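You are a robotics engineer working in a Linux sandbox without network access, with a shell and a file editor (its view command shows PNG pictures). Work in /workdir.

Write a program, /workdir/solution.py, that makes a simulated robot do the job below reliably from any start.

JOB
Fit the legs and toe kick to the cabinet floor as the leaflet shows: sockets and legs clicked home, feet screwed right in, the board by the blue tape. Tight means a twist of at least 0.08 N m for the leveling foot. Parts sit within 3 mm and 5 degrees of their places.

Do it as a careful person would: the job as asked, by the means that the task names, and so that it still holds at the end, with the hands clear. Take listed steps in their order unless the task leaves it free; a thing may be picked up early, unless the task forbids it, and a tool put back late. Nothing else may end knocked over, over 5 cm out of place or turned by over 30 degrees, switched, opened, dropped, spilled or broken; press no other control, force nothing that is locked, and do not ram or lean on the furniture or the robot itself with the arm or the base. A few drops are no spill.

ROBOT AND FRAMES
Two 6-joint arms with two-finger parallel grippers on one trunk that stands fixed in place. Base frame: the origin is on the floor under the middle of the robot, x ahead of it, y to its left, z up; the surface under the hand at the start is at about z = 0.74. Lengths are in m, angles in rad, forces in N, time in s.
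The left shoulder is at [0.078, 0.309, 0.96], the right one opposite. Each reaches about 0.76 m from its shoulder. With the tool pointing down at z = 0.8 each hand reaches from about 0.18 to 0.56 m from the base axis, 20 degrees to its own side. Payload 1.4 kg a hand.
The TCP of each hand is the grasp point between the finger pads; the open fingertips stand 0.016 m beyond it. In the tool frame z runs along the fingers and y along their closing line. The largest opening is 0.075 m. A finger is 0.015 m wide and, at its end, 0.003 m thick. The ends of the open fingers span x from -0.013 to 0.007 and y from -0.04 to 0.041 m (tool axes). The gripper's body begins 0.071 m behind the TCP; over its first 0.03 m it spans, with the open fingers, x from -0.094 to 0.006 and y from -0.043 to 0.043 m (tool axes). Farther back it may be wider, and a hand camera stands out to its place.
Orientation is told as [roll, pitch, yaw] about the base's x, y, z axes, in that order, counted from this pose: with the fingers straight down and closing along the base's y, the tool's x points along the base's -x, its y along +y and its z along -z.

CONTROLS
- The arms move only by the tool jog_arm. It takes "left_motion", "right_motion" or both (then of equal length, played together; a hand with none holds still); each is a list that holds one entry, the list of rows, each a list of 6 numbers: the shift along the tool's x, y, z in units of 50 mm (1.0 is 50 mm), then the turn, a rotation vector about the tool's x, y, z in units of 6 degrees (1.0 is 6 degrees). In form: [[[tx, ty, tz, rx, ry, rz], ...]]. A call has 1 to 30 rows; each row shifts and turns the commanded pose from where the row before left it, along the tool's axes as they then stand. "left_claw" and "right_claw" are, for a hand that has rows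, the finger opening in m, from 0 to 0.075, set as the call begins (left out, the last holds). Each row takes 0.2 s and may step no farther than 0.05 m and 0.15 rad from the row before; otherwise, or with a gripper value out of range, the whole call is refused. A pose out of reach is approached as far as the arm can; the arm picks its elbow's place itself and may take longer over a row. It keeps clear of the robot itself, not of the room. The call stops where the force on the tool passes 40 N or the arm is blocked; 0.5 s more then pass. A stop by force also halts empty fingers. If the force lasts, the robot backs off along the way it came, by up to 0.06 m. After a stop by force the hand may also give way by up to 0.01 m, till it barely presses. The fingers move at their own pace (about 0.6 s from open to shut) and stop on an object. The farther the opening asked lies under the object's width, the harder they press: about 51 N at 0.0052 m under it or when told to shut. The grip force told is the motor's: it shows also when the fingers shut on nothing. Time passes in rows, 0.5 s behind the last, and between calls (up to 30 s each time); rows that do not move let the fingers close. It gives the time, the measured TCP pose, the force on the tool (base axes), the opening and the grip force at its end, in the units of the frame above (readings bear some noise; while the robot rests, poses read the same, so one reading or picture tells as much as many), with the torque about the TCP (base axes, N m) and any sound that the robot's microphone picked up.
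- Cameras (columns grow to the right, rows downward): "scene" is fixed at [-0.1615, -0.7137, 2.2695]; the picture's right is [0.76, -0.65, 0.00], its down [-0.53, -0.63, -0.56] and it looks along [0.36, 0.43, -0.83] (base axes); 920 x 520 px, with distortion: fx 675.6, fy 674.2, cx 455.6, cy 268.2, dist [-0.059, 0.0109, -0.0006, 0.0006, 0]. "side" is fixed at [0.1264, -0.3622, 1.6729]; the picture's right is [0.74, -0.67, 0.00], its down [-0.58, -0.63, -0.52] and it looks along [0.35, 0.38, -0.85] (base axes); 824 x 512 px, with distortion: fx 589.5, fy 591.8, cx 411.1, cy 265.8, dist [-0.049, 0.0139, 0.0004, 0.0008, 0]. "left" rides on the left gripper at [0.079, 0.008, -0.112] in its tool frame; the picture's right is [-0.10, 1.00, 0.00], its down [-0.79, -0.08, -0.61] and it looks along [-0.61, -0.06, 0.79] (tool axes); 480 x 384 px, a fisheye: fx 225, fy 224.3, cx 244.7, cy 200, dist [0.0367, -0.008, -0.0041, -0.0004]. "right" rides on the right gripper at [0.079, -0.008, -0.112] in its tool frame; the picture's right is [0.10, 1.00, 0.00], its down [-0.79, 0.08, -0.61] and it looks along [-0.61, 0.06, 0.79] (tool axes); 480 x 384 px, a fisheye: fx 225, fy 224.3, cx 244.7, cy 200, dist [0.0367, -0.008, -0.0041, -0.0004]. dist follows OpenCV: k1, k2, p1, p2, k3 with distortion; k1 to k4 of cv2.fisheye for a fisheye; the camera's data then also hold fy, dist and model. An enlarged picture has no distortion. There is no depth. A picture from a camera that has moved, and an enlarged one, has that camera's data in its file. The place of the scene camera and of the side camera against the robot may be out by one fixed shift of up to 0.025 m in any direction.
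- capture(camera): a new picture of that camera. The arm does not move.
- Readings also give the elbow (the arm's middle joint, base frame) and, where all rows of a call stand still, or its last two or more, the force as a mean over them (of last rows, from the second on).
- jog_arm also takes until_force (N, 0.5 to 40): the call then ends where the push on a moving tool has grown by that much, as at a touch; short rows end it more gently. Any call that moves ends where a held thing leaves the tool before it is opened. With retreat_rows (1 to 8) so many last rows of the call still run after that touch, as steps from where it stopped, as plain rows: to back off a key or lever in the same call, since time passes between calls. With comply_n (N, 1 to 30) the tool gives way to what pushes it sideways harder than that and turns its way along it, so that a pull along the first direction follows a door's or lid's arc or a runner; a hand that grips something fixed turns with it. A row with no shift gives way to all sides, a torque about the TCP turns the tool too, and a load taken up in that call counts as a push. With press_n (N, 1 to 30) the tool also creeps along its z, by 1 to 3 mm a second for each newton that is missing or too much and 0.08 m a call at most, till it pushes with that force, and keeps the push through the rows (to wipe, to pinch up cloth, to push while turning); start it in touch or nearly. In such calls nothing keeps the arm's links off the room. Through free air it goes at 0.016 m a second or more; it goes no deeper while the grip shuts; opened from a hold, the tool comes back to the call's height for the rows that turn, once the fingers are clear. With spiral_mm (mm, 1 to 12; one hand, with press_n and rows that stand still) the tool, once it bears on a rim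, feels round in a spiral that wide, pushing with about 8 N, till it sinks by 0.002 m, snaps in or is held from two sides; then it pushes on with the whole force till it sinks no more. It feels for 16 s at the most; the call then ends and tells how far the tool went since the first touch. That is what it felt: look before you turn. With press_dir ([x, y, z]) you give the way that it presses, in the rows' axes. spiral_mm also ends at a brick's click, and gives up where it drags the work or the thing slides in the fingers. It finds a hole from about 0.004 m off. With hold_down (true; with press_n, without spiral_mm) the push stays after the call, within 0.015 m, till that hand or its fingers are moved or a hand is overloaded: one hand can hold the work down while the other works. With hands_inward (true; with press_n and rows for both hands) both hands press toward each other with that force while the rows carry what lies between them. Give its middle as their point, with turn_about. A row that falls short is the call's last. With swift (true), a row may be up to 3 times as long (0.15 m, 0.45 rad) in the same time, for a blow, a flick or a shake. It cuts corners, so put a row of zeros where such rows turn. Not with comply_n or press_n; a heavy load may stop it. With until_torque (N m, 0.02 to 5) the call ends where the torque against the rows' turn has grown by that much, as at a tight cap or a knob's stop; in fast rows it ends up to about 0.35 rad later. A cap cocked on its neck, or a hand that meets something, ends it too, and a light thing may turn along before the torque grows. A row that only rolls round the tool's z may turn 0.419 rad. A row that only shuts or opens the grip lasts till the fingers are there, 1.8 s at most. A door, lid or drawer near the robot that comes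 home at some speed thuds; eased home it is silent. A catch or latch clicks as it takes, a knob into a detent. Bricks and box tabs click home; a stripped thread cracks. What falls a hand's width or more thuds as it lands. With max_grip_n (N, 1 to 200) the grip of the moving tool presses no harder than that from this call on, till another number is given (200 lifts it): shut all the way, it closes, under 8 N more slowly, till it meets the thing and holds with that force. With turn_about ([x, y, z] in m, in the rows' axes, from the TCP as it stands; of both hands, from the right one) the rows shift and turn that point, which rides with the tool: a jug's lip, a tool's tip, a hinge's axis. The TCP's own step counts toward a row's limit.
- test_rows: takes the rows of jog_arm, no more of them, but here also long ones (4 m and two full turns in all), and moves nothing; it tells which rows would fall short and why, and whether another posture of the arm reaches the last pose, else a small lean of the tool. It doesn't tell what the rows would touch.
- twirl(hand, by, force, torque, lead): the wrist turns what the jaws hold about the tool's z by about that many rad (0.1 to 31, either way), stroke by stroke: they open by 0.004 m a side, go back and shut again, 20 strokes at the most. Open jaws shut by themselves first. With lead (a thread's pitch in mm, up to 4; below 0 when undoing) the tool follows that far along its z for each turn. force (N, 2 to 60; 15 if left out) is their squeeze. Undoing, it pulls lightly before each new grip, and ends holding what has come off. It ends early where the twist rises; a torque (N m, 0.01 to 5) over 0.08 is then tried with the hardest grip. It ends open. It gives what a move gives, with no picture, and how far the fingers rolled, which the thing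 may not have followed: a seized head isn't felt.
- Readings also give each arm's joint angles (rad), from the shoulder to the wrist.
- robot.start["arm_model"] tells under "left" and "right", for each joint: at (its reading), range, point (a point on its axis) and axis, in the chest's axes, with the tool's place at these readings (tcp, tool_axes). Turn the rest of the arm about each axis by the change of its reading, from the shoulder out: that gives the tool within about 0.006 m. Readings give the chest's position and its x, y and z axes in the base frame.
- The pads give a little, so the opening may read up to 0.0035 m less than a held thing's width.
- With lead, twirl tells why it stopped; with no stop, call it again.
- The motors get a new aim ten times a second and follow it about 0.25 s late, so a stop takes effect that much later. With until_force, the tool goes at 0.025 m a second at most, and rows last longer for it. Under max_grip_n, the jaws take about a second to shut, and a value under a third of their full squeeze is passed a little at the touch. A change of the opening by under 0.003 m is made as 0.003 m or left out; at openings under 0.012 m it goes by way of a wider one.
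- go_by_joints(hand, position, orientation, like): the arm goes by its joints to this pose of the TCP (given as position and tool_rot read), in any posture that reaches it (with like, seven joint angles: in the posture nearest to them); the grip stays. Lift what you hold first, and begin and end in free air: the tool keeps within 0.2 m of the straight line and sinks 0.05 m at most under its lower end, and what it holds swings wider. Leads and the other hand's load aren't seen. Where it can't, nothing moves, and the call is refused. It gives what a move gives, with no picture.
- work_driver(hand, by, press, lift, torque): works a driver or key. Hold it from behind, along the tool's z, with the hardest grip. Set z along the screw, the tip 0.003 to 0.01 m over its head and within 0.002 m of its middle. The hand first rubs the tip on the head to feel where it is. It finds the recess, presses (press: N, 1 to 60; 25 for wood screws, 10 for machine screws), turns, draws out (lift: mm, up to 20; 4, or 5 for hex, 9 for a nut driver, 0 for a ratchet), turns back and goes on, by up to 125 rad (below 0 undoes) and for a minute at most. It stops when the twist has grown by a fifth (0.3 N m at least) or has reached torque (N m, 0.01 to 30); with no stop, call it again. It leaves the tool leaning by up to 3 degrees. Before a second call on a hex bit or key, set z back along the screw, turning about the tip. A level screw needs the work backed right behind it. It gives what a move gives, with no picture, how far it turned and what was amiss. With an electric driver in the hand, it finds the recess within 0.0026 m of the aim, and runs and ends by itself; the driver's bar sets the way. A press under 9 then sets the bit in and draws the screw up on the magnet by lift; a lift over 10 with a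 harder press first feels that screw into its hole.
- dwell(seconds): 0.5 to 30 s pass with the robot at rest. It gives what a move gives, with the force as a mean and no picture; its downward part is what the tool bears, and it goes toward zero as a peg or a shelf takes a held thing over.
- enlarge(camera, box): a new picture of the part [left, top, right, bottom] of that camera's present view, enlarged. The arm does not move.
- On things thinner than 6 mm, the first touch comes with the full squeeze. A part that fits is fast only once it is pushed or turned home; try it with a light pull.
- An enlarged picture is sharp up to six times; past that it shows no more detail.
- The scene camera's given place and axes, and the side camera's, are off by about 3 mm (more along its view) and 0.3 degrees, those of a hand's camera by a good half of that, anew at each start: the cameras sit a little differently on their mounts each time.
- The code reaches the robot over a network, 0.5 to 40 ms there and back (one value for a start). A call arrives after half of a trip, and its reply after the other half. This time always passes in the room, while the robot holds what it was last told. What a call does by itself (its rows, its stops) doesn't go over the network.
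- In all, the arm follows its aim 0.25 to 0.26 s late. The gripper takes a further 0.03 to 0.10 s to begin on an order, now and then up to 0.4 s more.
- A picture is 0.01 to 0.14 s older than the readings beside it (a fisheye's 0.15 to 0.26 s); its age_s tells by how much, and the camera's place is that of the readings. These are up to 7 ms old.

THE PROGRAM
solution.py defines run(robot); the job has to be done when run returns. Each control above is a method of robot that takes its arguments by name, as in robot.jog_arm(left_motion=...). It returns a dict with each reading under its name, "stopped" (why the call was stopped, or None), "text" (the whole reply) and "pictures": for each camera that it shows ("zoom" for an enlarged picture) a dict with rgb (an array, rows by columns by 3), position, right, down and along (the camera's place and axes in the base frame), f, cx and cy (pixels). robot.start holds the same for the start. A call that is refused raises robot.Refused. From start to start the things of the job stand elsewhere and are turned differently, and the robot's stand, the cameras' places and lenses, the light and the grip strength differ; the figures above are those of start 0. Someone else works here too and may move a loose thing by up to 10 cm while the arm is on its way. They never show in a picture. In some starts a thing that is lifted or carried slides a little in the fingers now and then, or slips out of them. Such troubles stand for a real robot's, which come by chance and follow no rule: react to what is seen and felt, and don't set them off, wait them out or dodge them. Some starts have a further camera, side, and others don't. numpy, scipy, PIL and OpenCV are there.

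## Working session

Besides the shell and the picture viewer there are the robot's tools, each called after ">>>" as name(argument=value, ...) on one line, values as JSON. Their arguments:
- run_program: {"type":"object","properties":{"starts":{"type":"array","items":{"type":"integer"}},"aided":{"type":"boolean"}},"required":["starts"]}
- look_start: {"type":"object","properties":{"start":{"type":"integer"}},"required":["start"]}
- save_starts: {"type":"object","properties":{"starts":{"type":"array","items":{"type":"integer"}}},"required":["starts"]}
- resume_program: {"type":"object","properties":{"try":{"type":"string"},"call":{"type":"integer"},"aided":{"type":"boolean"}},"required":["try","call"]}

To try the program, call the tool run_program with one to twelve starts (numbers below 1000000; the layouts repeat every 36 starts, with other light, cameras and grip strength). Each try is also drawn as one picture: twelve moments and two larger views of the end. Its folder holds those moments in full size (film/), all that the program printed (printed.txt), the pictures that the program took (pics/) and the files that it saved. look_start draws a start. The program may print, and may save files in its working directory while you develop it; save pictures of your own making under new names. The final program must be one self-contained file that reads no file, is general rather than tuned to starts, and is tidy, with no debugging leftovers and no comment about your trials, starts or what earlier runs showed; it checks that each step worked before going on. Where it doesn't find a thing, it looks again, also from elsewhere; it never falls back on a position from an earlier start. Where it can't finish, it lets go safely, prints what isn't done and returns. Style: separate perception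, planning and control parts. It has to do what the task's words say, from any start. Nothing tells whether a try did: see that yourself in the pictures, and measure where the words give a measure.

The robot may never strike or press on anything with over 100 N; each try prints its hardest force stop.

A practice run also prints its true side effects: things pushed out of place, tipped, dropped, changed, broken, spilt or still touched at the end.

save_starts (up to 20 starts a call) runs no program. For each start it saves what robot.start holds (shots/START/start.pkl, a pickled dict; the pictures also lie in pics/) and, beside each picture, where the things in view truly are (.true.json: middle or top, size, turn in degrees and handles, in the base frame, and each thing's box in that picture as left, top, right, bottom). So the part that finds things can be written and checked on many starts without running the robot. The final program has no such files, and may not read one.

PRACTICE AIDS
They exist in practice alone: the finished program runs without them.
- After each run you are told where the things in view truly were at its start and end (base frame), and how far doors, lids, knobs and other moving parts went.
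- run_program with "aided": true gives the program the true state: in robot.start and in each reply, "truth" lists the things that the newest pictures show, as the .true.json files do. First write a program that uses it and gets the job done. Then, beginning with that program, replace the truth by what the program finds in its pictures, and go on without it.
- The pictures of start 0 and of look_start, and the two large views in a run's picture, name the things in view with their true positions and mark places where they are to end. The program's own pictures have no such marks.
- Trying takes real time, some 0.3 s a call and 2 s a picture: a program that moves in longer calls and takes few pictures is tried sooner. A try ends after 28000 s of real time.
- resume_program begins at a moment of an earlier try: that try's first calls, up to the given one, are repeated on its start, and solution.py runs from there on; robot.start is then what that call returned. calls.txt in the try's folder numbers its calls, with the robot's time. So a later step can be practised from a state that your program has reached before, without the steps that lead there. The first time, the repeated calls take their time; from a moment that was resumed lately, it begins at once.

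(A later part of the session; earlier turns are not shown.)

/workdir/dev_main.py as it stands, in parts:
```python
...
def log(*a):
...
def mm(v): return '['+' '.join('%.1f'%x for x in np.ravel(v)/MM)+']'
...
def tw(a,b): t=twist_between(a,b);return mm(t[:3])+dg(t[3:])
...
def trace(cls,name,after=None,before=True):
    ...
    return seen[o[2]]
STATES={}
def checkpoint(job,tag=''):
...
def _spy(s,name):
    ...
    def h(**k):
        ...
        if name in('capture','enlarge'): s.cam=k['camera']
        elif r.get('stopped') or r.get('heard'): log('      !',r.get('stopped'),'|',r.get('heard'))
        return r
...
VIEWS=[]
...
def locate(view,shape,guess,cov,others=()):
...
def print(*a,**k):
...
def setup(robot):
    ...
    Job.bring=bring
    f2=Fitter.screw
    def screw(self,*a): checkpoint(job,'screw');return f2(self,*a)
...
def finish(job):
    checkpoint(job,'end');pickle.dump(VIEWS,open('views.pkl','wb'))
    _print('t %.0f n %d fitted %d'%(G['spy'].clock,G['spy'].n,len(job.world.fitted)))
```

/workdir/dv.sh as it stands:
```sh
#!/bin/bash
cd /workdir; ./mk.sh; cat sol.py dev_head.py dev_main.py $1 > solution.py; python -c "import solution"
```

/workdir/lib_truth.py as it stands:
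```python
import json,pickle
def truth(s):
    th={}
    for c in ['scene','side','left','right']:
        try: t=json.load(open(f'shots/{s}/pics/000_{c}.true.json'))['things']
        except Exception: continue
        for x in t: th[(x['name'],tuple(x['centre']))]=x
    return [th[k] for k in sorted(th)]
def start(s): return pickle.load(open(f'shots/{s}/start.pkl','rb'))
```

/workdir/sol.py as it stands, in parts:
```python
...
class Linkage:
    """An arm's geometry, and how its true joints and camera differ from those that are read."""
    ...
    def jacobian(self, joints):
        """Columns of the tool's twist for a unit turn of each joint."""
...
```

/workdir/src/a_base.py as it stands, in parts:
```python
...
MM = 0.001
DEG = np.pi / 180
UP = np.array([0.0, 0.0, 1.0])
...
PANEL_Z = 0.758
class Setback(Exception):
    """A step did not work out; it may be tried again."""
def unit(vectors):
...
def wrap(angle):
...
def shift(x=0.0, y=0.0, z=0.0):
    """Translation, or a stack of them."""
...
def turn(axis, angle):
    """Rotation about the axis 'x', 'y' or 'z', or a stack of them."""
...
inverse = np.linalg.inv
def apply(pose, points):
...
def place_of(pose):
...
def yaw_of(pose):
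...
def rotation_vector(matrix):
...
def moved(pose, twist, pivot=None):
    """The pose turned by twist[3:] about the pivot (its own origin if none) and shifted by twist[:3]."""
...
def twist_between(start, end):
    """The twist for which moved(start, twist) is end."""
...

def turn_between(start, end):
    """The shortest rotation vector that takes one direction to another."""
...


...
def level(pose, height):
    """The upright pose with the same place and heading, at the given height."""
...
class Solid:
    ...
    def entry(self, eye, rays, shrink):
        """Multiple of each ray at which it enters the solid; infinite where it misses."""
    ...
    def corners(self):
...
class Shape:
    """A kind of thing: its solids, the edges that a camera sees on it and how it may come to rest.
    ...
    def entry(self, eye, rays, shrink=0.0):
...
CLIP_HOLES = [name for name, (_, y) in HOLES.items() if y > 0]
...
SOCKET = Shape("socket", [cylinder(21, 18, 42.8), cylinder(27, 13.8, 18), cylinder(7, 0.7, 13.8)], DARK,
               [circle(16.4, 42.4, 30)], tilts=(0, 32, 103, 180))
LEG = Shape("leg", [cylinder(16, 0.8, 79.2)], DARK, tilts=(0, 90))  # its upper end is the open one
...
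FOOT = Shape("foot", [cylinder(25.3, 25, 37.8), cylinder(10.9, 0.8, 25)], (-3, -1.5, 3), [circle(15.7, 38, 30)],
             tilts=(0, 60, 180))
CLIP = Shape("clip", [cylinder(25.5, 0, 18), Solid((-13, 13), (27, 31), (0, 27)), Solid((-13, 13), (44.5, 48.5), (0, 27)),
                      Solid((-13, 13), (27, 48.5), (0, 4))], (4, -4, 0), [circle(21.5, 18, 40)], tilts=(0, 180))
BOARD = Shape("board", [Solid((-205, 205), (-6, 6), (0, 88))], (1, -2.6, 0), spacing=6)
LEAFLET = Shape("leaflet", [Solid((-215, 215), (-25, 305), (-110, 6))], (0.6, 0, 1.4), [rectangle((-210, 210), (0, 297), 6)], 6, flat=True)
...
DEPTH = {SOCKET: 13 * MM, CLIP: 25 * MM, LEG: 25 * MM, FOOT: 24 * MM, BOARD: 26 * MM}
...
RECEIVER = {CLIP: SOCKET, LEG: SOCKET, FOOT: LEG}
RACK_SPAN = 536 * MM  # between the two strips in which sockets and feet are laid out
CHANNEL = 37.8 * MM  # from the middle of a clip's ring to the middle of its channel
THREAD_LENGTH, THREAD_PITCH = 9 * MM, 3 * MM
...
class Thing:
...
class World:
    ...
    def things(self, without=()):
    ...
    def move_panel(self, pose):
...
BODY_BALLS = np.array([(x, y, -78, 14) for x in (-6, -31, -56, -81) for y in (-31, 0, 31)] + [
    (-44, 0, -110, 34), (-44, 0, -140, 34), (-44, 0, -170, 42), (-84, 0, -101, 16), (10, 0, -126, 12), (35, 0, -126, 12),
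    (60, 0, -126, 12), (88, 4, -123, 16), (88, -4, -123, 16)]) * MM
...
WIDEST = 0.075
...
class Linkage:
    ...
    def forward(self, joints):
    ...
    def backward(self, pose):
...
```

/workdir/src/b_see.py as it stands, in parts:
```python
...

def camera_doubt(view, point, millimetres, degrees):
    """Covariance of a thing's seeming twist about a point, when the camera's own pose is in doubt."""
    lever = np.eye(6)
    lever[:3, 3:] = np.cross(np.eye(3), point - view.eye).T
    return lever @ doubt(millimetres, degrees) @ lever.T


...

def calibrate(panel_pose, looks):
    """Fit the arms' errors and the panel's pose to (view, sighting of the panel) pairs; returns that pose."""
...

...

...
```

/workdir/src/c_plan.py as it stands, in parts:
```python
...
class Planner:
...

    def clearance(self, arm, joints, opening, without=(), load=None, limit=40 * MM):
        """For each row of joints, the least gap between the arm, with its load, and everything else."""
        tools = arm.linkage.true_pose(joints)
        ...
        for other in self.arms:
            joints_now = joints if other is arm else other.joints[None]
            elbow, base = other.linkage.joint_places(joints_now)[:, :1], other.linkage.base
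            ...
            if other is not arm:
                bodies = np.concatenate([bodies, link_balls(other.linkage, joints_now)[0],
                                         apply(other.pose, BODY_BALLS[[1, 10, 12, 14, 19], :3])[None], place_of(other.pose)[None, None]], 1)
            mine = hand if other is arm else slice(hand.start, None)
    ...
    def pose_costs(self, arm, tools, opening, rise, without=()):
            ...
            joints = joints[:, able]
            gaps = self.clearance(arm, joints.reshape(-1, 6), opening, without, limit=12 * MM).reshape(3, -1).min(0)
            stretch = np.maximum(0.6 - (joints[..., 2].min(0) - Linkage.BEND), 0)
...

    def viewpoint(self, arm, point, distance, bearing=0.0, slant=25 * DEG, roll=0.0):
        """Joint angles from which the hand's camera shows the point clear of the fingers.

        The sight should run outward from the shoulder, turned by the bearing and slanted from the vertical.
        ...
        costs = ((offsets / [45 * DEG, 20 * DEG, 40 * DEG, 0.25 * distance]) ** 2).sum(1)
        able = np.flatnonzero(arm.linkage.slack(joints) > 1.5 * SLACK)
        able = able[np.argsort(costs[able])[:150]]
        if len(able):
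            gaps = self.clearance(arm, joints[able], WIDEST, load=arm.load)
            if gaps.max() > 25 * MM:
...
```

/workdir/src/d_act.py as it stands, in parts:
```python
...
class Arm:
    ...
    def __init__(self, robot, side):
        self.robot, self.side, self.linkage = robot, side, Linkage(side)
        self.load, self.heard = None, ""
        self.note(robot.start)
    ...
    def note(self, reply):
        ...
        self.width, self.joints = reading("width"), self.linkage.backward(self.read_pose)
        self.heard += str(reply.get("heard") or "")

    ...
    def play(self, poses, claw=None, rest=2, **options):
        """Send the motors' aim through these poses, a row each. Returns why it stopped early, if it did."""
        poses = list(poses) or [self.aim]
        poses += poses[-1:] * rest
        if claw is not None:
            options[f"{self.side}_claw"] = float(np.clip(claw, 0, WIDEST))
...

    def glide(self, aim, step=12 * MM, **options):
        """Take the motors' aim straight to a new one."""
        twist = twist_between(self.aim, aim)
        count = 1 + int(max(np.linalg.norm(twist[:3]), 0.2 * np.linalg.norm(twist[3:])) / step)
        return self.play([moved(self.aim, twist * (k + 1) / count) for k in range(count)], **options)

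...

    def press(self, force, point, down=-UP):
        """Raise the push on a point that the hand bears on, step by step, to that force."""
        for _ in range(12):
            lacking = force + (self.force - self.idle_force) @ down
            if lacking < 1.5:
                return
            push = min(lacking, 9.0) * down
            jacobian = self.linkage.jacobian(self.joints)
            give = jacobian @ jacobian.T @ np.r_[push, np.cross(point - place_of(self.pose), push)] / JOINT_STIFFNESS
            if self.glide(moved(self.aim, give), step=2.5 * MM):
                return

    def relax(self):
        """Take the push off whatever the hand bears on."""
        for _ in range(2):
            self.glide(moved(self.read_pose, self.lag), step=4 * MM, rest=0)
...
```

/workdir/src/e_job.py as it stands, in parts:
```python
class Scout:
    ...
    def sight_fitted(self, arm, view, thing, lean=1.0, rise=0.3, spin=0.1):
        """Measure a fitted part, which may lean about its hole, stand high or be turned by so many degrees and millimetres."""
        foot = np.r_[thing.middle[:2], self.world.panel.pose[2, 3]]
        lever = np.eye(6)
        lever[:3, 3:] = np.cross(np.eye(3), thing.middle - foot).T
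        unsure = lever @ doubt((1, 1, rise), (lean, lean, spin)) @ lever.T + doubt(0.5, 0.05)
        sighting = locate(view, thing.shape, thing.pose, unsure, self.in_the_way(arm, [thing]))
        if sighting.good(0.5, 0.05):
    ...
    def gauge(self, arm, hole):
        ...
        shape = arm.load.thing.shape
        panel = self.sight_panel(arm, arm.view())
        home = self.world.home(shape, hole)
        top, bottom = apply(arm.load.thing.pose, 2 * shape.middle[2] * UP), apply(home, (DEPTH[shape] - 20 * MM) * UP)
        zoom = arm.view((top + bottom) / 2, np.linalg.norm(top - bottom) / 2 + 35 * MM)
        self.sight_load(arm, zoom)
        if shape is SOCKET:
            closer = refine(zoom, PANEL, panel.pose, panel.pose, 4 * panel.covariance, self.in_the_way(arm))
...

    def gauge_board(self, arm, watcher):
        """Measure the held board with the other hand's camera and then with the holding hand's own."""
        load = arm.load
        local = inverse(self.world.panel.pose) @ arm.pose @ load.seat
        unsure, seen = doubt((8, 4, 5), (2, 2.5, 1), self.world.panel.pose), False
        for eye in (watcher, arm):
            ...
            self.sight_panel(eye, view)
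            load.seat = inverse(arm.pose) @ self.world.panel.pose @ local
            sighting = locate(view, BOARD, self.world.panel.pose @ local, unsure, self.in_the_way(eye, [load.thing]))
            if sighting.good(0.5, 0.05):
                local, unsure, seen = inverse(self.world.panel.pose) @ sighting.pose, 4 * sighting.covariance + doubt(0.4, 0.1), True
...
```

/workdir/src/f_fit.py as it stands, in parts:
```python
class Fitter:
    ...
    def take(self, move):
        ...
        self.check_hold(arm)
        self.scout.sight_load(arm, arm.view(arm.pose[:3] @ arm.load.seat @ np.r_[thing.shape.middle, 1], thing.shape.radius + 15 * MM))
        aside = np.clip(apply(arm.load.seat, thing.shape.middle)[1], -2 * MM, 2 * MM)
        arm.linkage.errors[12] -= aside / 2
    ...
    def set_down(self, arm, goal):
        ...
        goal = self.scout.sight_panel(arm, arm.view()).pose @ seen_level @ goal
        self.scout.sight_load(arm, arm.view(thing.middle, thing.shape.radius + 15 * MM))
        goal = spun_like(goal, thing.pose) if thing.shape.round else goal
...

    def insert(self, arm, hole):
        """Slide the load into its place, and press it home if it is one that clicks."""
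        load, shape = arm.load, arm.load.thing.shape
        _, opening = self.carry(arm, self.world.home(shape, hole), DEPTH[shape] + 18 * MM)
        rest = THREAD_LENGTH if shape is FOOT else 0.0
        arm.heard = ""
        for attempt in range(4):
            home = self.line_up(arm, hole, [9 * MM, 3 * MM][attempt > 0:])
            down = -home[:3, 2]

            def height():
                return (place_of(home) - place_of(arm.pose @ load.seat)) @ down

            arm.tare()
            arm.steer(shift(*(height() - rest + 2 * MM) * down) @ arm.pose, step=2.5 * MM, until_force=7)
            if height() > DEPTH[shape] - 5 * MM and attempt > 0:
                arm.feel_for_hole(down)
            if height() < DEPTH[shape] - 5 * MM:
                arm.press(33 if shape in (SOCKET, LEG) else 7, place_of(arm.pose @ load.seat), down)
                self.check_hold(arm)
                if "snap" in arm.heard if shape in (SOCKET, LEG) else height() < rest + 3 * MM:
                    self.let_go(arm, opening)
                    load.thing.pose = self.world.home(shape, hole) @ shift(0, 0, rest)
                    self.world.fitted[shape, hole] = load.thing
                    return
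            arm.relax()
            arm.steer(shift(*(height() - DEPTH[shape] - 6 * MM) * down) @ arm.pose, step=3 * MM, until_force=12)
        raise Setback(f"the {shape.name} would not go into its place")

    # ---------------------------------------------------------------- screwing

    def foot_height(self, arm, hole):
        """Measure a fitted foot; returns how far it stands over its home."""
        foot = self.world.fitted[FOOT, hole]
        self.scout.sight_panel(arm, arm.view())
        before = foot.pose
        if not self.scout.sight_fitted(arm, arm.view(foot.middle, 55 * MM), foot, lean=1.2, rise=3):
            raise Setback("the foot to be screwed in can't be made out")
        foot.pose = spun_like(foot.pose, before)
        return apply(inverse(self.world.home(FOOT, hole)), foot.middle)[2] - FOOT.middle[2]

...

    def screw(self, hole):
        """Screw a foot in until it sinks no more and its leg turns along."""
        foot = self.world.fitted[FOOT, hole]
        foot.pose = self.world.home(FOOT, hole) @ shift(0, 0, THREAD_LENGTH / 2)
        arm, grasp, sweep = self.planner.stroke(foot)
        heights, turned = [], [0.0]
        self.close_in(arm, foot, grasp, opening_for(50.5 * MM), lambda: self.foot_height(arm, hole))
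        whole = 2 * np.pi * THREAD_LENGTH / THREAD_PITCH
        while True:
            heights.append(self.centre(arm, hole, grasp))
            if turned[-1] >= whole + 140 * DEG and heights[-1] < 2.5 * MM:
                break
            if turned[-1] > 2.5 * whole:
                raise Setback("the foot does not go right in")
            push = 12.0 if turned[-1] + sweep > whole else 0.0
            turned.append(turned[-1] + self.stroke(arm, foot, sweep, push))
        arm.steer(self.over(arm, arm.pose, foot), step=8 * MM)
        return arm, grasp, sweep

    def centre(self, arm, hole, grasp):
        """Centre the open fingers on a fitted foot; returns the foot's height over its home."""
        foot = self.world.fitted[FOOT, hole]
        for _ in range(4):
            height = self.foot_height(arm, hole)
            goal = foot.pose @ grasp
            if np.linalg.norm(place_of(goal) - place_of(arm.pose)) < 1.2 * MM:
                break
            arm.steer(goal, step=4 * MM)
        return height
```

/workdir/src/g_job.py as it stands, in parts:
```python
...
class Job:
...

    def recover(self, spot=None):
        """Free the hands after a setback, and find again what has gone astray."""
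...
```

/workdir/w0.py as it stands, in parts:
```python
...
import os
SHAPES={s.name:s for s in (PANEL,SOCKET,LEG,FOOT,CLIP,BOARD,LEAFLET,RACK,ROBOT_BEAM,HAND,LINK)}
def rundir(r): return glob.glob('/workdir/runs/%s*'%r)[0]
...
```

View /workdir/v/a.png

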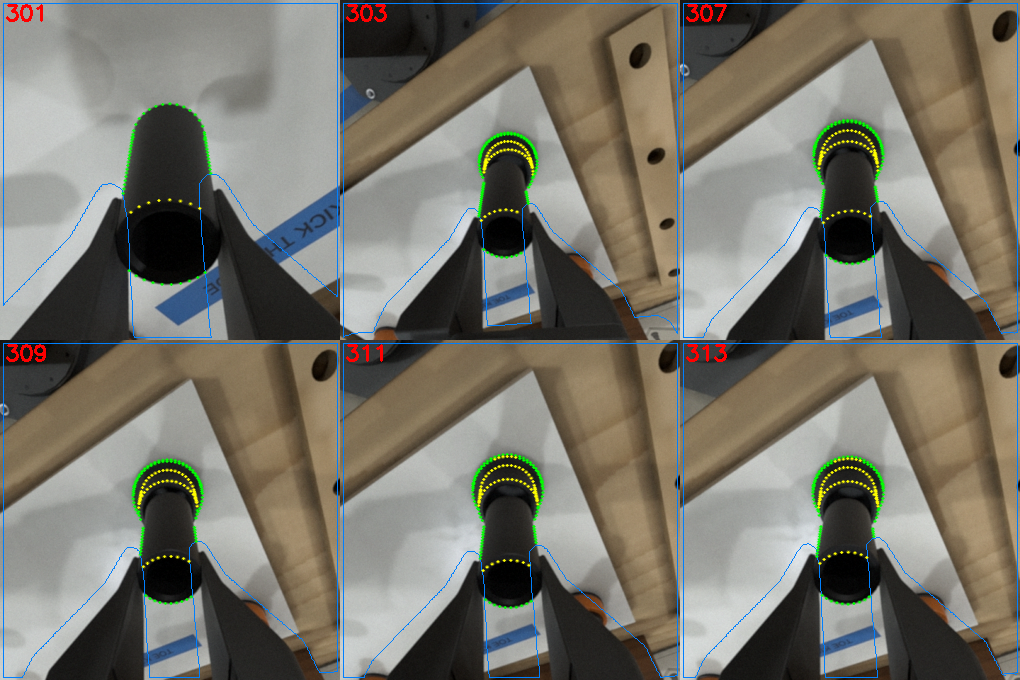

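```bash
cd /workdir; cat > w1.py <<'EOF'
from u1 import *
R=pickle.load(open('runs/024_start3/R.pkl','rb'));L=Linkage('left');B=L.backward
A=[];b=[]
for i,(m,a0,r0,a1,r1,f,r2) in enumerate(R):
    q=B(r1);lag=B(a1)-q;Ji=np.linalg.inv(L.jacobian(q)).T[:3]
    A.append(np.c_[-Ji*lag,np.eye(3)*(i<72),np.eye(3)*(i>=72)]);b.append(f)
A=np.vstack(A);b=np.concatenate(b);x=np.linalg.lstsq(A,b,rcond=None)[0];print(x.round(1),(A@x-b).std(),b.std())
print(np.sqrt(np.diag(np.linalg.inv(A.T@A)))[:6]*(A@x-b).std())
EOF
python w1.py; grep -n -i -E "stiff|400" devexp.py devlib.py devkin.py | head
```

```text
[-20.2  81.6  15.9  15.9   3.6  18.6  -0.3   0.1  -0.2   0.5   0.1  -0.7] 0.7948201073557803 1.0619504751768771
[17.593   5.8096  4.9717  4.2586 32.8364  8.5664]
```

```bash
cd /workdir; awk '$1>=907' runs/023_start3/log.txt | grep " see "| cut -c1-110 | tail -12; python w0.py 023_start3 "[376,377,411,412]" 2 400
```

```text
 962 1181.6       see #401 cabinet floor m0.98 d0.98 v0.25 [0.5 0.7 1.2][0.1 0.0 -0.1]
 963 1181.6       see #402 foot m0.69 d0.69 v1.00 [-0.0 0.1 0.4][-0.0 -0.1 -0.0]
 965 1183.0       see #403 cabinet floor m0.96 d0.96 v0.27 [-0.2 -0.1 -0.6][-0.1 0.1 -0.1]
 966 1183.0       see #404 foot m0.72 d0.72 v1.00 [0.1 0.0 -0.1][0.0 0.0 -0.0]
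 972 1199.2       see #405 cabinet floor m0.99 d0.99 v0.25 [0.1 0.2 1.2][0.2 -0.1 0.1]
 973 1199.2       see #406 foot m0.73 d0.73 v1.00 [0.1 0.6 -1.7][-0.3 0.1 0.0]
 975 1200.6       see #407 cabinet floor m0.97 d0.97 v0.26 [0.1 -0.5 -0.5][-0.1 0.0 -0.0]
 976 1200.6       see #408 foot m0.73 d0.73 v1.00 [-0.1 -0.2 0.2][0.1 -0.0 0.0]
 981 1215.8       see #409 cabinet floor m0.97 d0.97 v0.26 [-0.3 0.9 0.2][0.0 0.0 0.1]
 982 1215.8       see #410 foot m0.70 d0.70 v1.00 [-0.8 -0.4 -1.5][0.2 -0.4 0.0]
 984 1217.1       see #411 cabinet floor m0.97 d0.97 v0.26 [-0.5 0.1 -0.1][0.0 -0.0 0.0]
 985 1217.1       see #412 foot m0.68 d0.68 v1.00 [0.1 -0.1 -0.2][0.0 -0.0 -0.0]
```

View /workdir/v/a.png

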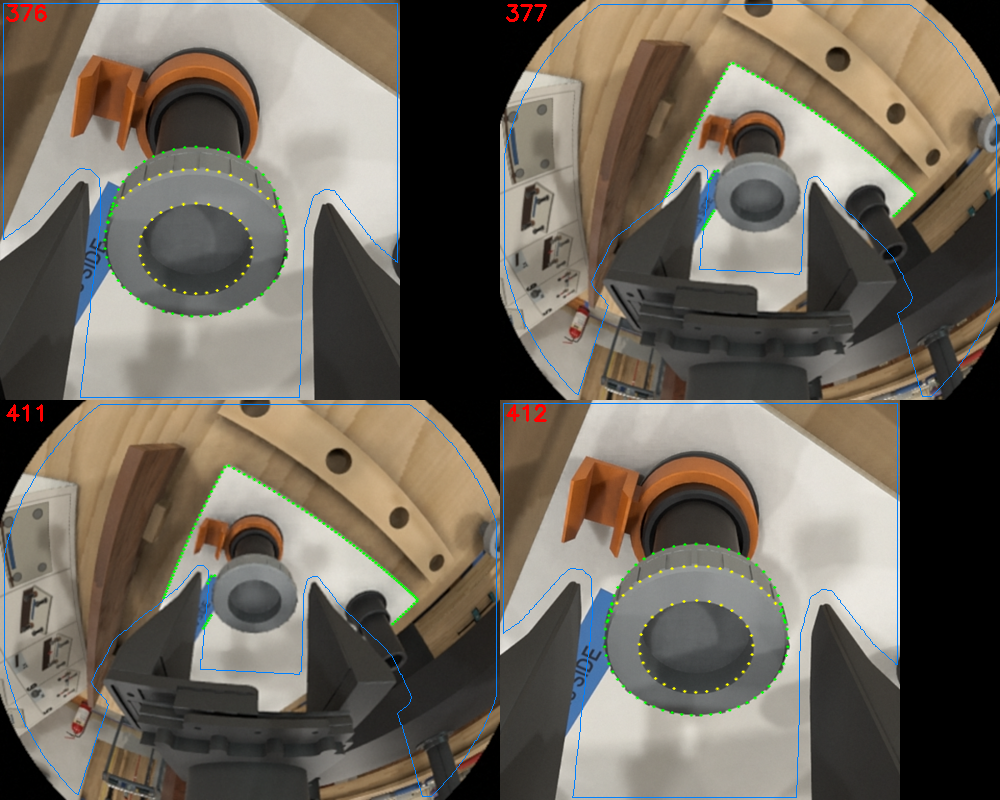

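```bash
cd /workdir; cat > ed.py <<'EOF'
import re
def sub(p,a,b,n=1):
    p='/workdir/src/'+p if '.' in p and not p.startswith('dev') else '/workdir/'+p
    s=open(p).read();assert s.count(a)>=1,('missing',a[:60]);assert n==0 or s.count(a)==n,('count',s.count(a),a[:60]);open(p,'w').write(s.replace(a,b))
def method(p,name,new):
    """replace a def (method or function) by new text"""
    p='/workdir/src/'+p;L=open(p).read().split('\n')
    idx=[i for i,l in enumerate(L) if re.match(r'\s*def %s\('%name,l)];assert len(idx)==1,(name,idx)
    i=idx[0];ind=len(L[i])-len(L[i].lstrip());j=i+1
    while j<len(L) and (not L[j].strip() or len(L[j])-len(L[j].lstrip())>ind): j+=1
    while not L[j-1].strip(): j-=1
    while L[i-1].strip().startswith('@'): i-=1
    if not new.strip(): j+=1
    L[i:j]=new.strip('\n').split('\n') if new.strip() else [];open(p,'w').write('\n'.join(L))
EOF
cat > e1.py <<'EOF'
from ed import *
# ---- base
sub('a_base.py','''BOARD = Shape("board"''','''CLIP_RING, CLIP_CHANNEL = Shape("ring", CLIP.solids[:1], CLIP.tint), Shape("channel", CLIP.solids[1:], CLIP.tint)
BOARD = Shape("board"''')
sub('a_base.py','''RACK_SPAN =''','''TIPS = {BOARD: np.array([(-0.155, 0, 0), (0.155, 0, 0)])}  # the points that go in first, where that is not the origin
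RACK_SPAN =''')
# ---- see
method('b_see.py','camera_doubt','''
def carried(lever):
    """The matrix that takes a twist about one point to the same twist about a point that lies the lever away."""
    matrix = np.eye(6)
    matrix[:3, 3:] = np.cross(np.eye(3), lever).T
    return matrix


def pivot_doubt(lever, millimetres, degrees):
    """Covariance of a thing's twist when it may shift, and turn about a pivot from which it lies the lever away."""
    return carried(lever) @ doubt(millimetres, degrees) @ carried(lever).T


def camera_doubt(view, point, millimetres, degrees):
    """Covariance of a thing's seeming twist about a point, when the camera's own pose is in doubt."""
    return pivot_doubt(point - view.eye, millimetres, degrees)
''')
sub('b_see.py','''        lever = np.eye(6)
        lever[:3, 3:] = np.cross(np.eye(3), place_of(sighting.pose) - place_of(view.linkage.true_pose(view.joints))).T
''','''        lever = carried(place_of(sighting.pose) - place_of(view.linkage.true_pose(view.joints)))
''')
sub('b_see.py','''def calibrate(''','''def find_channel(view, home, others):
    """The pose of a fitted clip that may be turned any way from its home; None if its channel is hidden."""
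    others, trials = [*others, Thing(CLIP_RING, home)], []
    for guess in home @ turn("z", np.arange(0, 360, 20) * DEG):
        unsure = pivot_doubt(guess[:3, :3] @ CLIP_CHANNEL.middle, 1.0, (0.3, 0.3, 8))
        pose, score = search(view, CLIP_CHANNEL, guess, unsure, others, rounds=5, count=160)
        trials.append(((score - 0.3) * np.count_nonzero(Outline(view, CLIP_CHANNEL, pose, others).border), pose, unsure))
    _, pose, unsure = max(trials, key=lambda trial: trial[0])
    sighting = refine(view, CLIP_CHANNEL, pose, pose, unsure, others)
    return home @ turn("z", yaw_of(inverse(home) @ sighting.pose)) if sighting.good(0.6, 0.3) else None


def calibrate(''')
# ---- plan
sub('c_plan.py','''without=(), load=None, limit=40 * MM):
        """For each row of joints, the least gap between the arm, with its load, and everything else."""''','''without=(), load=None, limit=40 * MM, alone=False):
        """For each row of joints, the least gap between the arm, with its load, and everything else.

        If it is to work alone, the other arm is thought to be parked.
        """''')
sub('c_plan.py','''joints_now = joints if other is arm else other.joints[None]''','''joints_now = joints if other is arm else (PARKED if alone and not other.load else other.joints)[None]''')
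sub('c_plan.py','''                bodies = np.concatenate([bodies, link_balls(other.linkage, joints_now)[0],
                                         apply(other.pose, BODY_BALLS[[1, 10, 12, 14, 19], :3])[None], place_of(other.pose)[None, None]], 1)''','''                other_hand = apply(other.linkage.true_pose(joints_now), np.vstack([BODY_BALLS[[1, 10, 12, 14, 19], :3], np.zeros(3)]))
                bodies = np.concatenate([bodies, link_balls(other.linkage, joints_now)[0], other_hand], 1)''')
sub('c_plan.py','''opening, without, limit=12 * MM)''','''opening, without, limit=12 * MM, alone=True)''')
sub('c_plan.py','''slant=25 * DEG, roll=0.0):
        """Joint angles from which the hand's camera shows the point clear of the fingers.
''','''slant=25 * DEG, roll=0.0, hiders=(), alone=True):
        """Joint angles from which the hand's camera shows the point clear of the fingers and of the hiders.
''')
sub('c_plan.py','''        able = np.flatnonzero(arm.linkage.slack(joints) > 1.5 * SLACK)
''','''        for thing in hiders:
            local = inverse(thing.pose)
            costs += 10 * (thing.shape.entry(apply(local, point), (place_of(cameras) - point) @ thing.pose[:3, :3], -10 * MM) < 1)
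        able = np.flatnonzero(arm.linkage.slack(joints) > 1.5 * SLACK)
''')
sub('c_plan.py','''joints[able], WIDEST, load=arm.load)''','''joints[able], WIDEST, load=arm.load, alone=alone)''')
# ---- act
sub('d_act.py','''self.load, self.heard = None, ""''','''self.load, self.clicks = None, 0''')
sub('d_act.py','''self.heard += str(reply.get("heard") or "")''','''self.clicks += "snap" in str(reply.get("heard"))''')
sub('d_act.py','''        poses = list(poses) or [self.aim]
        poses += poses[-1:] * rest
''','''        corners = [self.aim, *poses]
        poses = [pose for start, end in zip(corners, corners[1:]) for pose in between(start, end, 45 * MM, 0.145)] or [self.aim]
        poses += poses[-1:] * rest
''')
method('d_act.py','glide','''
    def glide(self, aim, step=12 * MM, **options):
        """Take the motors' aim straight to a new one."""
        return self.play(between(self.aim, aim, step, 5 * step), **options)
''')
sub('a_base.py','''def turn_between(''','''def between(start, end, length, angle):
    """Evenly spaced poses after the start and up to the end, no farther apart than the length and the angle."""
    twist = twist_between(start, end)
    count = 1 + int(max(np.linalg.norm(twist[:3]) / length, np.linalg.norm(twist[3:]) / angle))
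    return [moved(start, twist * (k + 1) / count) for k in range(count)]


def turn_between(''')
method('d_act.py','press','''
    def press(self, force, point, down=-UP):
        """Raise the push on a point that the hand bears on, step by step, to that force or until something clicks."""
        clicks = self.clicks
        for _ in range(14):
            felt = self.force - self.idle_force
            lacking, sideways = force + felt @ down, felt - (felt @ down) * down
            if lacking < 1.5 or self.clicks > clicks:
                return
            push = min(lacking + 1, 9.0) * down + 0.6 * np.clip(np.linalg.norm(sideways) - 4, 0, 8) * unit(sideways)
            jacobian = self.linkage.jacobian(self.joints)
            give = jacobian @ jacobian.T @ np.r_[push, np.cross(point - place_of(self.pose), push)] / JOINT_STIFFNESS
            if self.glide(moved(self.aim, give), step=2.5 * MM):
                return
''')
# ---- scout
method('e_job.py','look_at','''
    def look_at(self, point, distance, arms=None, alone=True, **wishes):
        """Bring the best placed free hand's camera to bear on a point; returns the arm and its view, or None twice."""
        choices = [(*self.planner.viewpoint(arm, point, distance, alone=alone, **wishes), arm) for arm in arms or self.arms if not arm.load]
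        _, joints, arm = min(choices, key=lambda choice: choice[0])
        if joints is None:
            return None, None
        self.go(arm, joints, WIDEST, alone)
        return arm, arm.view()

    def post_watcher(self, arm, point, distance, slant):
        """Have the other hand's camera look along the panel at a point where this arm works; returns that other arm."""
        watcher = next(other for other in self.arms if other is not arm)
        outward = point - watcher.linkage.base
        along = self.world.panel.pose[:3, 0] * np.sign(self.world.panel.pose[:3, 0] @ (arm.linkage.base - watcher.linkage.base))
        hiders = arm.body() + [thing for thing in self.world.things() if thing.shape in (BOARD, LEAFLET, FOOT)]
        bearing = np.clip(wrap(np.arctan2(along[1], along[0]) - np.arctan2(outward[1], outward[0])), -60 * DEG, 60 * DEG)
        if not self.look_at(point, distance, [watcher], False, bearing=bearing, slant=slant, hiders=hiders)[1]:
            raise Setback(f"the {watcher.side} hand finds no place from which to watch")
        return watcher
''')
method('e_job.py','sight_load','''
    def sight_load(self, arm, view=None, steady=False):
        """Measure how the held part sits between the fingers. A steady one keeps its seat unless the view shows that it has slid."""
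        load = arm.load
        others = self.in_the_way(arm, [load.thing])
        view = view or (arm.view() if load.thing.shape is BOARD else arm.view(load.thing.middle, load.thing.shape.radius + 15 * MM))
        best = None
        for slide in (0.12, 1, 3.5)[not steady:]:
            if best is None or best.match < 0.88:
                unsure = (doubt((2.5 * slide, min(1.5, 3 * slide), 2.5 * slide), np.array([1, 4, 1]) * slide, arm.pose)
                          + doubt(0.1, (0.1, 0.1, 4 * slide), load.thing.pose))
                sighting = locate(view, load.thing.shape, load.thing.pose, unsure, others)
                if best is None or sighting.match > best.match + 0.1:
                    best = sighting
        if not best.good(0.55, 0.08):
            raise Setback(f"the {load.thing.shape.name} in the hand can't be made out")
        load.seat, load.thing.pose = inverse(arm.pose) @ best.pose, best.pose
''')
sub('e_job.py','''        foot = np.r_[thing.middle[:2], self.world.panel.pose[2, 3]]
        lever = np.eye(6)
        lever[:3, 3:] = np.cross(np.eye(3), thing.middle - foot).T
        unsure = lever @ doubt((1, 1, rise), (lean, lean, spin)) @ lever.T + doubt(0.5, 0.05)
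''','''        unsure = pivot_doubt((thing.middle - place_of(self.world.panel.pose)) * UP, (1, 1, rise), (lean, lean, spin)) + doubt(0.5, 0.05)
''')
sub('e_job.py','''        self.sight_load(arm, zoom)
''','''        self.sight_load(arm, zoom, steady=True)
''')
sub('e_job.py','''    def gauge_board(''','''    def clip_turn(self, watcher, hole):
        """The clockwise angle that takes a fitted clip to its home; None if its channel is hidden."""
        self.sight_panel(watcher, watcher.view())
        clip, home = self.world.fitted[CLIP, hole], self.world.home(CLIP, hole)
        zoom = watcher.view(apply(home, CLIP.middle), 75 * MM)
        pose = find_channel(zoom, home, self.in_the_way(watcher, [clip]))
        if pose is None:
            return None
        clip.pose = pose
        self.sight_fitted(watcher, zoom, clip, lean=0.3, spin=4)
        return yaw_of(inverse(home) @ clip.pose)

    def gauge_board(''')
sub('e_job.py','''        load.seat = inverse(arm.pose) @ self.world.panel.pose @ local
        if not seen:
            raise Setback("the board in the hand can't be made out")''','''        load.thing.pose = self.world.panel.pose @ local
        load.seat = inverse(arm.pose) @ load.thing.pose
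        if not seen:
            raise Setback("the board in the hand can't be made out")
        return self.world.home(BOARD, None)''')
sub('e_job.py','''        local = inverse(self.world.panel.pose) @ arm.pose @ load.seat
''','''        self.sight_panel(arm, arm.view())
        local = inverse(self.world.panel.pose) @ arm.pose @ load.seat
''')
# ---- fitter
sub('f_fit.py','''        self.scout.sight_load(arm, arm.view(arm.pose[:3] @ arm.load.seat @ np.r_[thing.shape.middle, 1], thing.shape.radius + 15 * MM))
''','''        self.scout.sight_load(arm)
''')
sub('f_fit.py','''self.scout.sight_load(arm, arm.view(thing.middle, thing.shape.radius + 15 * MM))''','''self.scout.sight_load(arm)''')
method('f_fit.py','line_up','''
    def line_up(self, arm, gauge):
        """Steer the load to just over the mouth of its place, as the gauge shows it; returns its home.

        Each correction also goes down, so that the joints' friction has the same sense as on the way in.
        """
        load, shape = arm.load, arm.load.thing.shape
        tips = TIPS.get(shape, np.zeros((1, 3)))
        for count in range(12):
            self.check_hold(arm)
            home = gauge()
            home = spun_like(home, load.thing.pose) if shape.round else home
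            misses = apply(inverse(home) @ load.thing.pose, tips)
            gap, aside = misses[:, 2].min() - DEPTH[shape], np.linalg.norm(misses[:, :2], axis=1).max()
            askew = np.linalg.norm(rotation_vector(load.thing.pose @ inverse(home)))
            if gap < 6 * MM and aside < (0.6 + 0.12 * count) * MM and askew < (1.4 + 0.1 * count) * DEG:
                break
            if askew > 5 * DEG and np.isinf(self.planner.pose_costs(arm, (home @ inverse(load.seat))[None], load.width, 0.0)[0]):
                raise Setback(f"the {shape.name} has shifted in the hand")
            wanted = home @ shift(0, 0, DEPTH[shape] + (max(0.45 * gap, 2.5 * MM) if gap > 3.5 * MM else 10 * MM))
            if askew < 0.7 * DEG and shape is not BOARD:
                wanted[:3, :3] = load.thing.pose[:3, :3]
            arm.steer(wanted @ inverse(load.seat), step=4 * MM, until_force=8)
        return home

    def height(self, arm, gauge):
        """How far the load stands over its home, at its highest tip."""
        self.check_hold(arm)
        return apply(inverse(gauge()) @ arm.load.thing.pose, TIPS.get(arm.load.thing.shape, np.zeros((1, 3))))[:, 2].max()

    def slide_in(self, arm, gauge, rest, force):
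        """One try at sliding the load down to its rest height and pressing it there; returns its height then."""
        load, depth = arm.load, DEPTH[arm.load.thing.shape]
        home = self.line_up(arm, gauge)
        down = -home[:3, 2]
        arm.tare()
        arm.steer(shift(*((place_of(home) - place_of(load.thing.pose)) @ down - rest + 2 * MM) * down) @ arm.pose, step=2.5 * MM, until_force=7)
        height = self.height(arm, gauge)
        if height > depth - 4 * MM:
            arm.feel_for_hole(down)
            height = self.height(arm, gauge)
        if height < depth - 4 * MM:
            arm.press(force, place_of(load.thing.pose), down)
            height = self.height(arm, gauge)
        return height

    def draw_out(self, arm, height):
        arm.relax()
        arm.steer(self.planner.above(arm, arm.pose, DEPTH[arm.load.thing.shape] - height + 16 * MM), step=3 * MM, until_force=14)

    def show_leg(self, arm, home, rise):
        """Measure a held leg over the bare panel, for its end is lost against a dark socket."""
        inward = 70 * MM * unit((place_of(self.world.panel.pose) - place_of(home)) * [1, 1, 0])
        goal = self.planner.spin_for(arm, home, rise)[0]
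        joints = arm.linkage.read_joints(shift(*inward + rise * UP) @ goal @ inverse(arm.load.seat))
        if arm.linkage.slack(joints) > SLACK / 2:
            self.scout.go(arm, joints)
            self.check_hold(arm)
            self.scout.sight_load(arm)
''')
method('f_fit.py','insert','''
    def insert(self, arm, hole):
        """Slide the load into its place, and press it home if it is one that clicks."""
        thing, shape = arm.load.thing, arm.load.thing.shape
        rest, clicking, clicks = THREAD_LENGTH if shape is FOOT else 0.0, shape in (SOCKET, LEG), arm.clicks
        for attempt in range(3):
            if shape is LEG:
                self.show_leg(arm, self.world.home(shape, hole), DEPTH[shape] + 18 * MM)
            _, opening = self.carry(arm, self.world.home(shape, hole), DEPTH[shape] + 18 * MM)
            height = self.slide_in(arm, lambda: self.scout.gauge(arm, hole), rest, 32 + 2.5 * attempt if clicking else 7)
            if height < rest + 3 * MM and (arm.clicks > clicks or not clicking):
                self.let_go(arm, opening)
                thing.pose = self.world.home(shape, hole) @ shift(0, 0, rest)
                self.world.fitted[shape, hole] = thing
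                return
            self.draw_out(arm, height)
        raise Setback(f"the {shape.name} would not go into its place")

    # ---------------------------------------------------------------- the board

    def take_board(self, move, pinch):
        """Pinch the board lightly, lift it out of its stand and only then grip it hard."""
        arm, board = move.arm, move.thing
        self.close_in(arm, board, pinch, 60 * MM, lambda: self.scout.sight(arm, board))
        arm.grip(8)
        self.world.loose.remove(board)
        arm.load = Load(board, inverse(move.grasp), move.width)
        arm.steer(self.planner.above(arm, arm.pose, HOVER), step=3 * MM)
        arm.grip()
        self.check_hold(arm)
        self.scout.sight_load(arm)

    def insert_board(self, arm, lean):
        """Slide the board down into both channels; lean is its pose against its home on the way in."""
        board = arm.load.thing
        self.carry(arm, self.world.home(BOARD, None) @ lean, DEPTH[BOARD] + 14 * MM)
        watcher = self.scout.post_watcher(arm, self.scout.on_panel(0, 0.11, 0.04), 0.5, 55 * DEG)

        def gauge():
            return self.scout.gauge_board(arm, watcher) @ lean

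        for _ in range(4):
            height = self.slide_in(arm, gauge, 0.0, 10)
            if height < 2.5 * MM:
                self.let_go(arm, 30 * MM)
                self.world.fitted[BOARD, None] = board
                return
            self.draw_out(arm, height)
        raise Setback("the board would not go into the clips")
''')
method('f_fit.py','stroke','''
    def stroke(self, arm, foot, steps, push=0.0, lead=0.0):
        """Grip the foot, turn it clockwise by each of the steps, let go and turn the hand back; returns the angle turned."""
        start, axis, middle = arm.aim, foot.pose[:3, 2], foot.middle
        arm.tare()
        arm.grip(28 if push else 16)
        if not arm.holds(50.5 * MM):
            raise Setback("the fingers missed the foot")
        if push:
            arm.press(push, middle, -axis)
        pose, turned = arm.pose, 0.0

        def swing(first, last, offset):
            angles = np.linspace(first, last, 2 + int(abs(last - first) / (8 * DEG)))[1:]
            tools = np.array([moved(pose, np.r_[-lead * angle / (2 * np.pi) * axis, -angle * axis], middle) for angle in angles])
            return list(arm.linkage.forward(arm.linkage.read_joints(tools) + offset))

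        offset = arm.linkage.backward(arm.aim) - arm.joints
        for step in steps:
            if arm.play(swing(turned, turned + step, offset), rest=0):
                raise Setback("the hand was stopped while it turned a foot")
            turned += step
        if push:
            arm.relax()
        arm.play([], claw=opening_for(50.5 * MM), rest=3)
        arm.play(swing(turned, 0, arm.linkage.backward(start) - arm.linkage.read_joints(pose)))
        return turned
''')
method('f_fit.py','screw','''
    def screw(self, hole):
        """Screw a foot in until it sinks no more and its leg turns along; a clip on that leg is then turned on to its home."""
        foot = self.world.fitted[FOOT, hole]
        foot.pose = self.world.home(FOOT, hole) @ shift(0, 0, THREAD_LENGTH / 2)
        arm, grasp, sweep = self.planner.stroke(foot)
        self.close_in(arm, foot, grasp, opening_for(50.5 * MM), lambda: self.foot_height(arm, hole))
        whole, turned = 2 * np.pi * THREAD_LENGTH / THREAD_PITCH, 0.0
        while self.centre(arm, hole, grasp) > 2.5 * MM or turned < whole + 140 * DEG:
            if turned > 2.5 * whole:
                raise Setback("the foot does not go right in")
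            last = turned + sweep > whole
            turned += self.stroke(arm, foot, [sweep], 12.0 * last, THREAD_PITCH * (not last))
        if hole in CLIP_HOLES:
            self.turn_clip(arm, hole, grasp, sweep)
        arm.steer(self.over(arm, arm.pose, foot), step=8 * MM)

    def turn_clip(self, arm, hole, grasp, sweep):
        """Turn a tight foot on, and its leg and clip with it, until the clip's channel is home."""
        point = apply(self.world.home(CLIP, hole), CLIP_CHANNEL.middle)
        watcher = self.scout.post_watcher(arm, point, 0.38, 50 * DEG)

        def steps():
            room = sweep
            for _ in range(12):
                left = self.scout.clip_turn(watcher, hole)
                left = 45 * DEG if left is None else (left + 4 * DEG) % (2 * np.pi) - 4 * DEG
                step = min(room, max(left - 12 * DEG, 0.75 * left))
                if step < 0.6 * DEG:
                    return
                room -= step
                yield step

        for _ in range(int(4.5 * np.pi / sweep) + 3):
            left = self.scout.clip_turn(watcher, hole)
            if left is not None and abs(left) < 2.5 * DEG:
                return
            self.centre(arm, hole, grasp)
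            self.stroke(arm, self.world.fitted[FOOT, hole], steps())
        raise Setback("the clip does not come round to its place")
''')
sub('g_job.py','''    def recover(''','''    def fit_board(self, attempt):
        board = next((thing for thing in self.world.loose if thing.shape is BOARD), None) or self.scout.find_board()
        self.world.move_panel(level(self.world.panel.pose, PANEL_Z))
        home = self.world.home(BOARD, None)
        move, pinch = self.planner.board_move(board, home)
        self.fitter.take_board(move, pinch)
        self.fitter.insert_board(move.arm, inverse(home) @ move.goal)

    def recover(''')
sub('g_job.py','''                    return
''','''                    return
        self.persist(self.fit_board)
''')
sub('dev_main.py','''    f2=Fitter.screw''','''    trace(Fitter,'height',lambda s,r,*a:'%.1f'%(r/MM),False)
    trace(Scout,'clip_turn',lambda s,r,*a:'None' if r is None else '%.1f'%(r/DEG),False)
    trace(Scout,'post_watcher',lambda s,r,arm,p,*a:mm(apply(inverse(s.world.panel.pose),place_of(r.pose@r.mount))),False)
    trace(Scout,'gauge_board',lambda s,r,arm,w:tw(np.eye(4),inverse(r)@arm.load.thing.pose)+' F'+str(arm.force),False)
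    f3=Job.fit_board
    def fit_board(self,*a): checkpoint(job,'board');return f3(self,*a)
    Job.fit_board=fit_board
    f4=Fitter.turn_clip
    f2=Fitter.screw''')
sub('dev_main.py','''SHAPES={s.name:s for s in (''','''SHAPES={s.name:s for s in (CLIP_RING,CLIP_CHANNEL,''')
sub('dev_main.py','''log('      !',r.get('stopped'),'|',r.get('heard'))''','''log('      !',str(r.get('stopped'))[15:75],'|',r.get('heard'),[r.get(h+'_force') for h in('left','right') if h+'_motion' in k] if r.get('heard') else '')
        if name=='jog_arm' and 'job' in G:
            a=[a for a in G['job'].arms if a.side+'_motion' in k][0];CALLS.append((s.n,a.side,a.aim,k,{x:y for x,y in r.items() if x.startswith(a.side) or x in('stopped','heard')},sys._getframe(3).f_code.co_name))''')
sub('dev_main.py','''STATES={}''','''STATES={};CALLS=[]''')
sub('dev_main.py','''pickle.dump(VIEWS,open('views.pkl','wb'))''','''pickle.dump(VIEWS,open('views.pkl','wb'));pickle.dump(CALLS,open('calls.pkl','wb'))''')
EOF
python e1.py; sed -i 's/SHAPES={s.name:s for s in (/SHAPES={s.name:s for s in (CLIP_RING,CLIP_CHANNEL,/' w0.py; ./dv.sh dev_1.py
```

```text
(no output)
```

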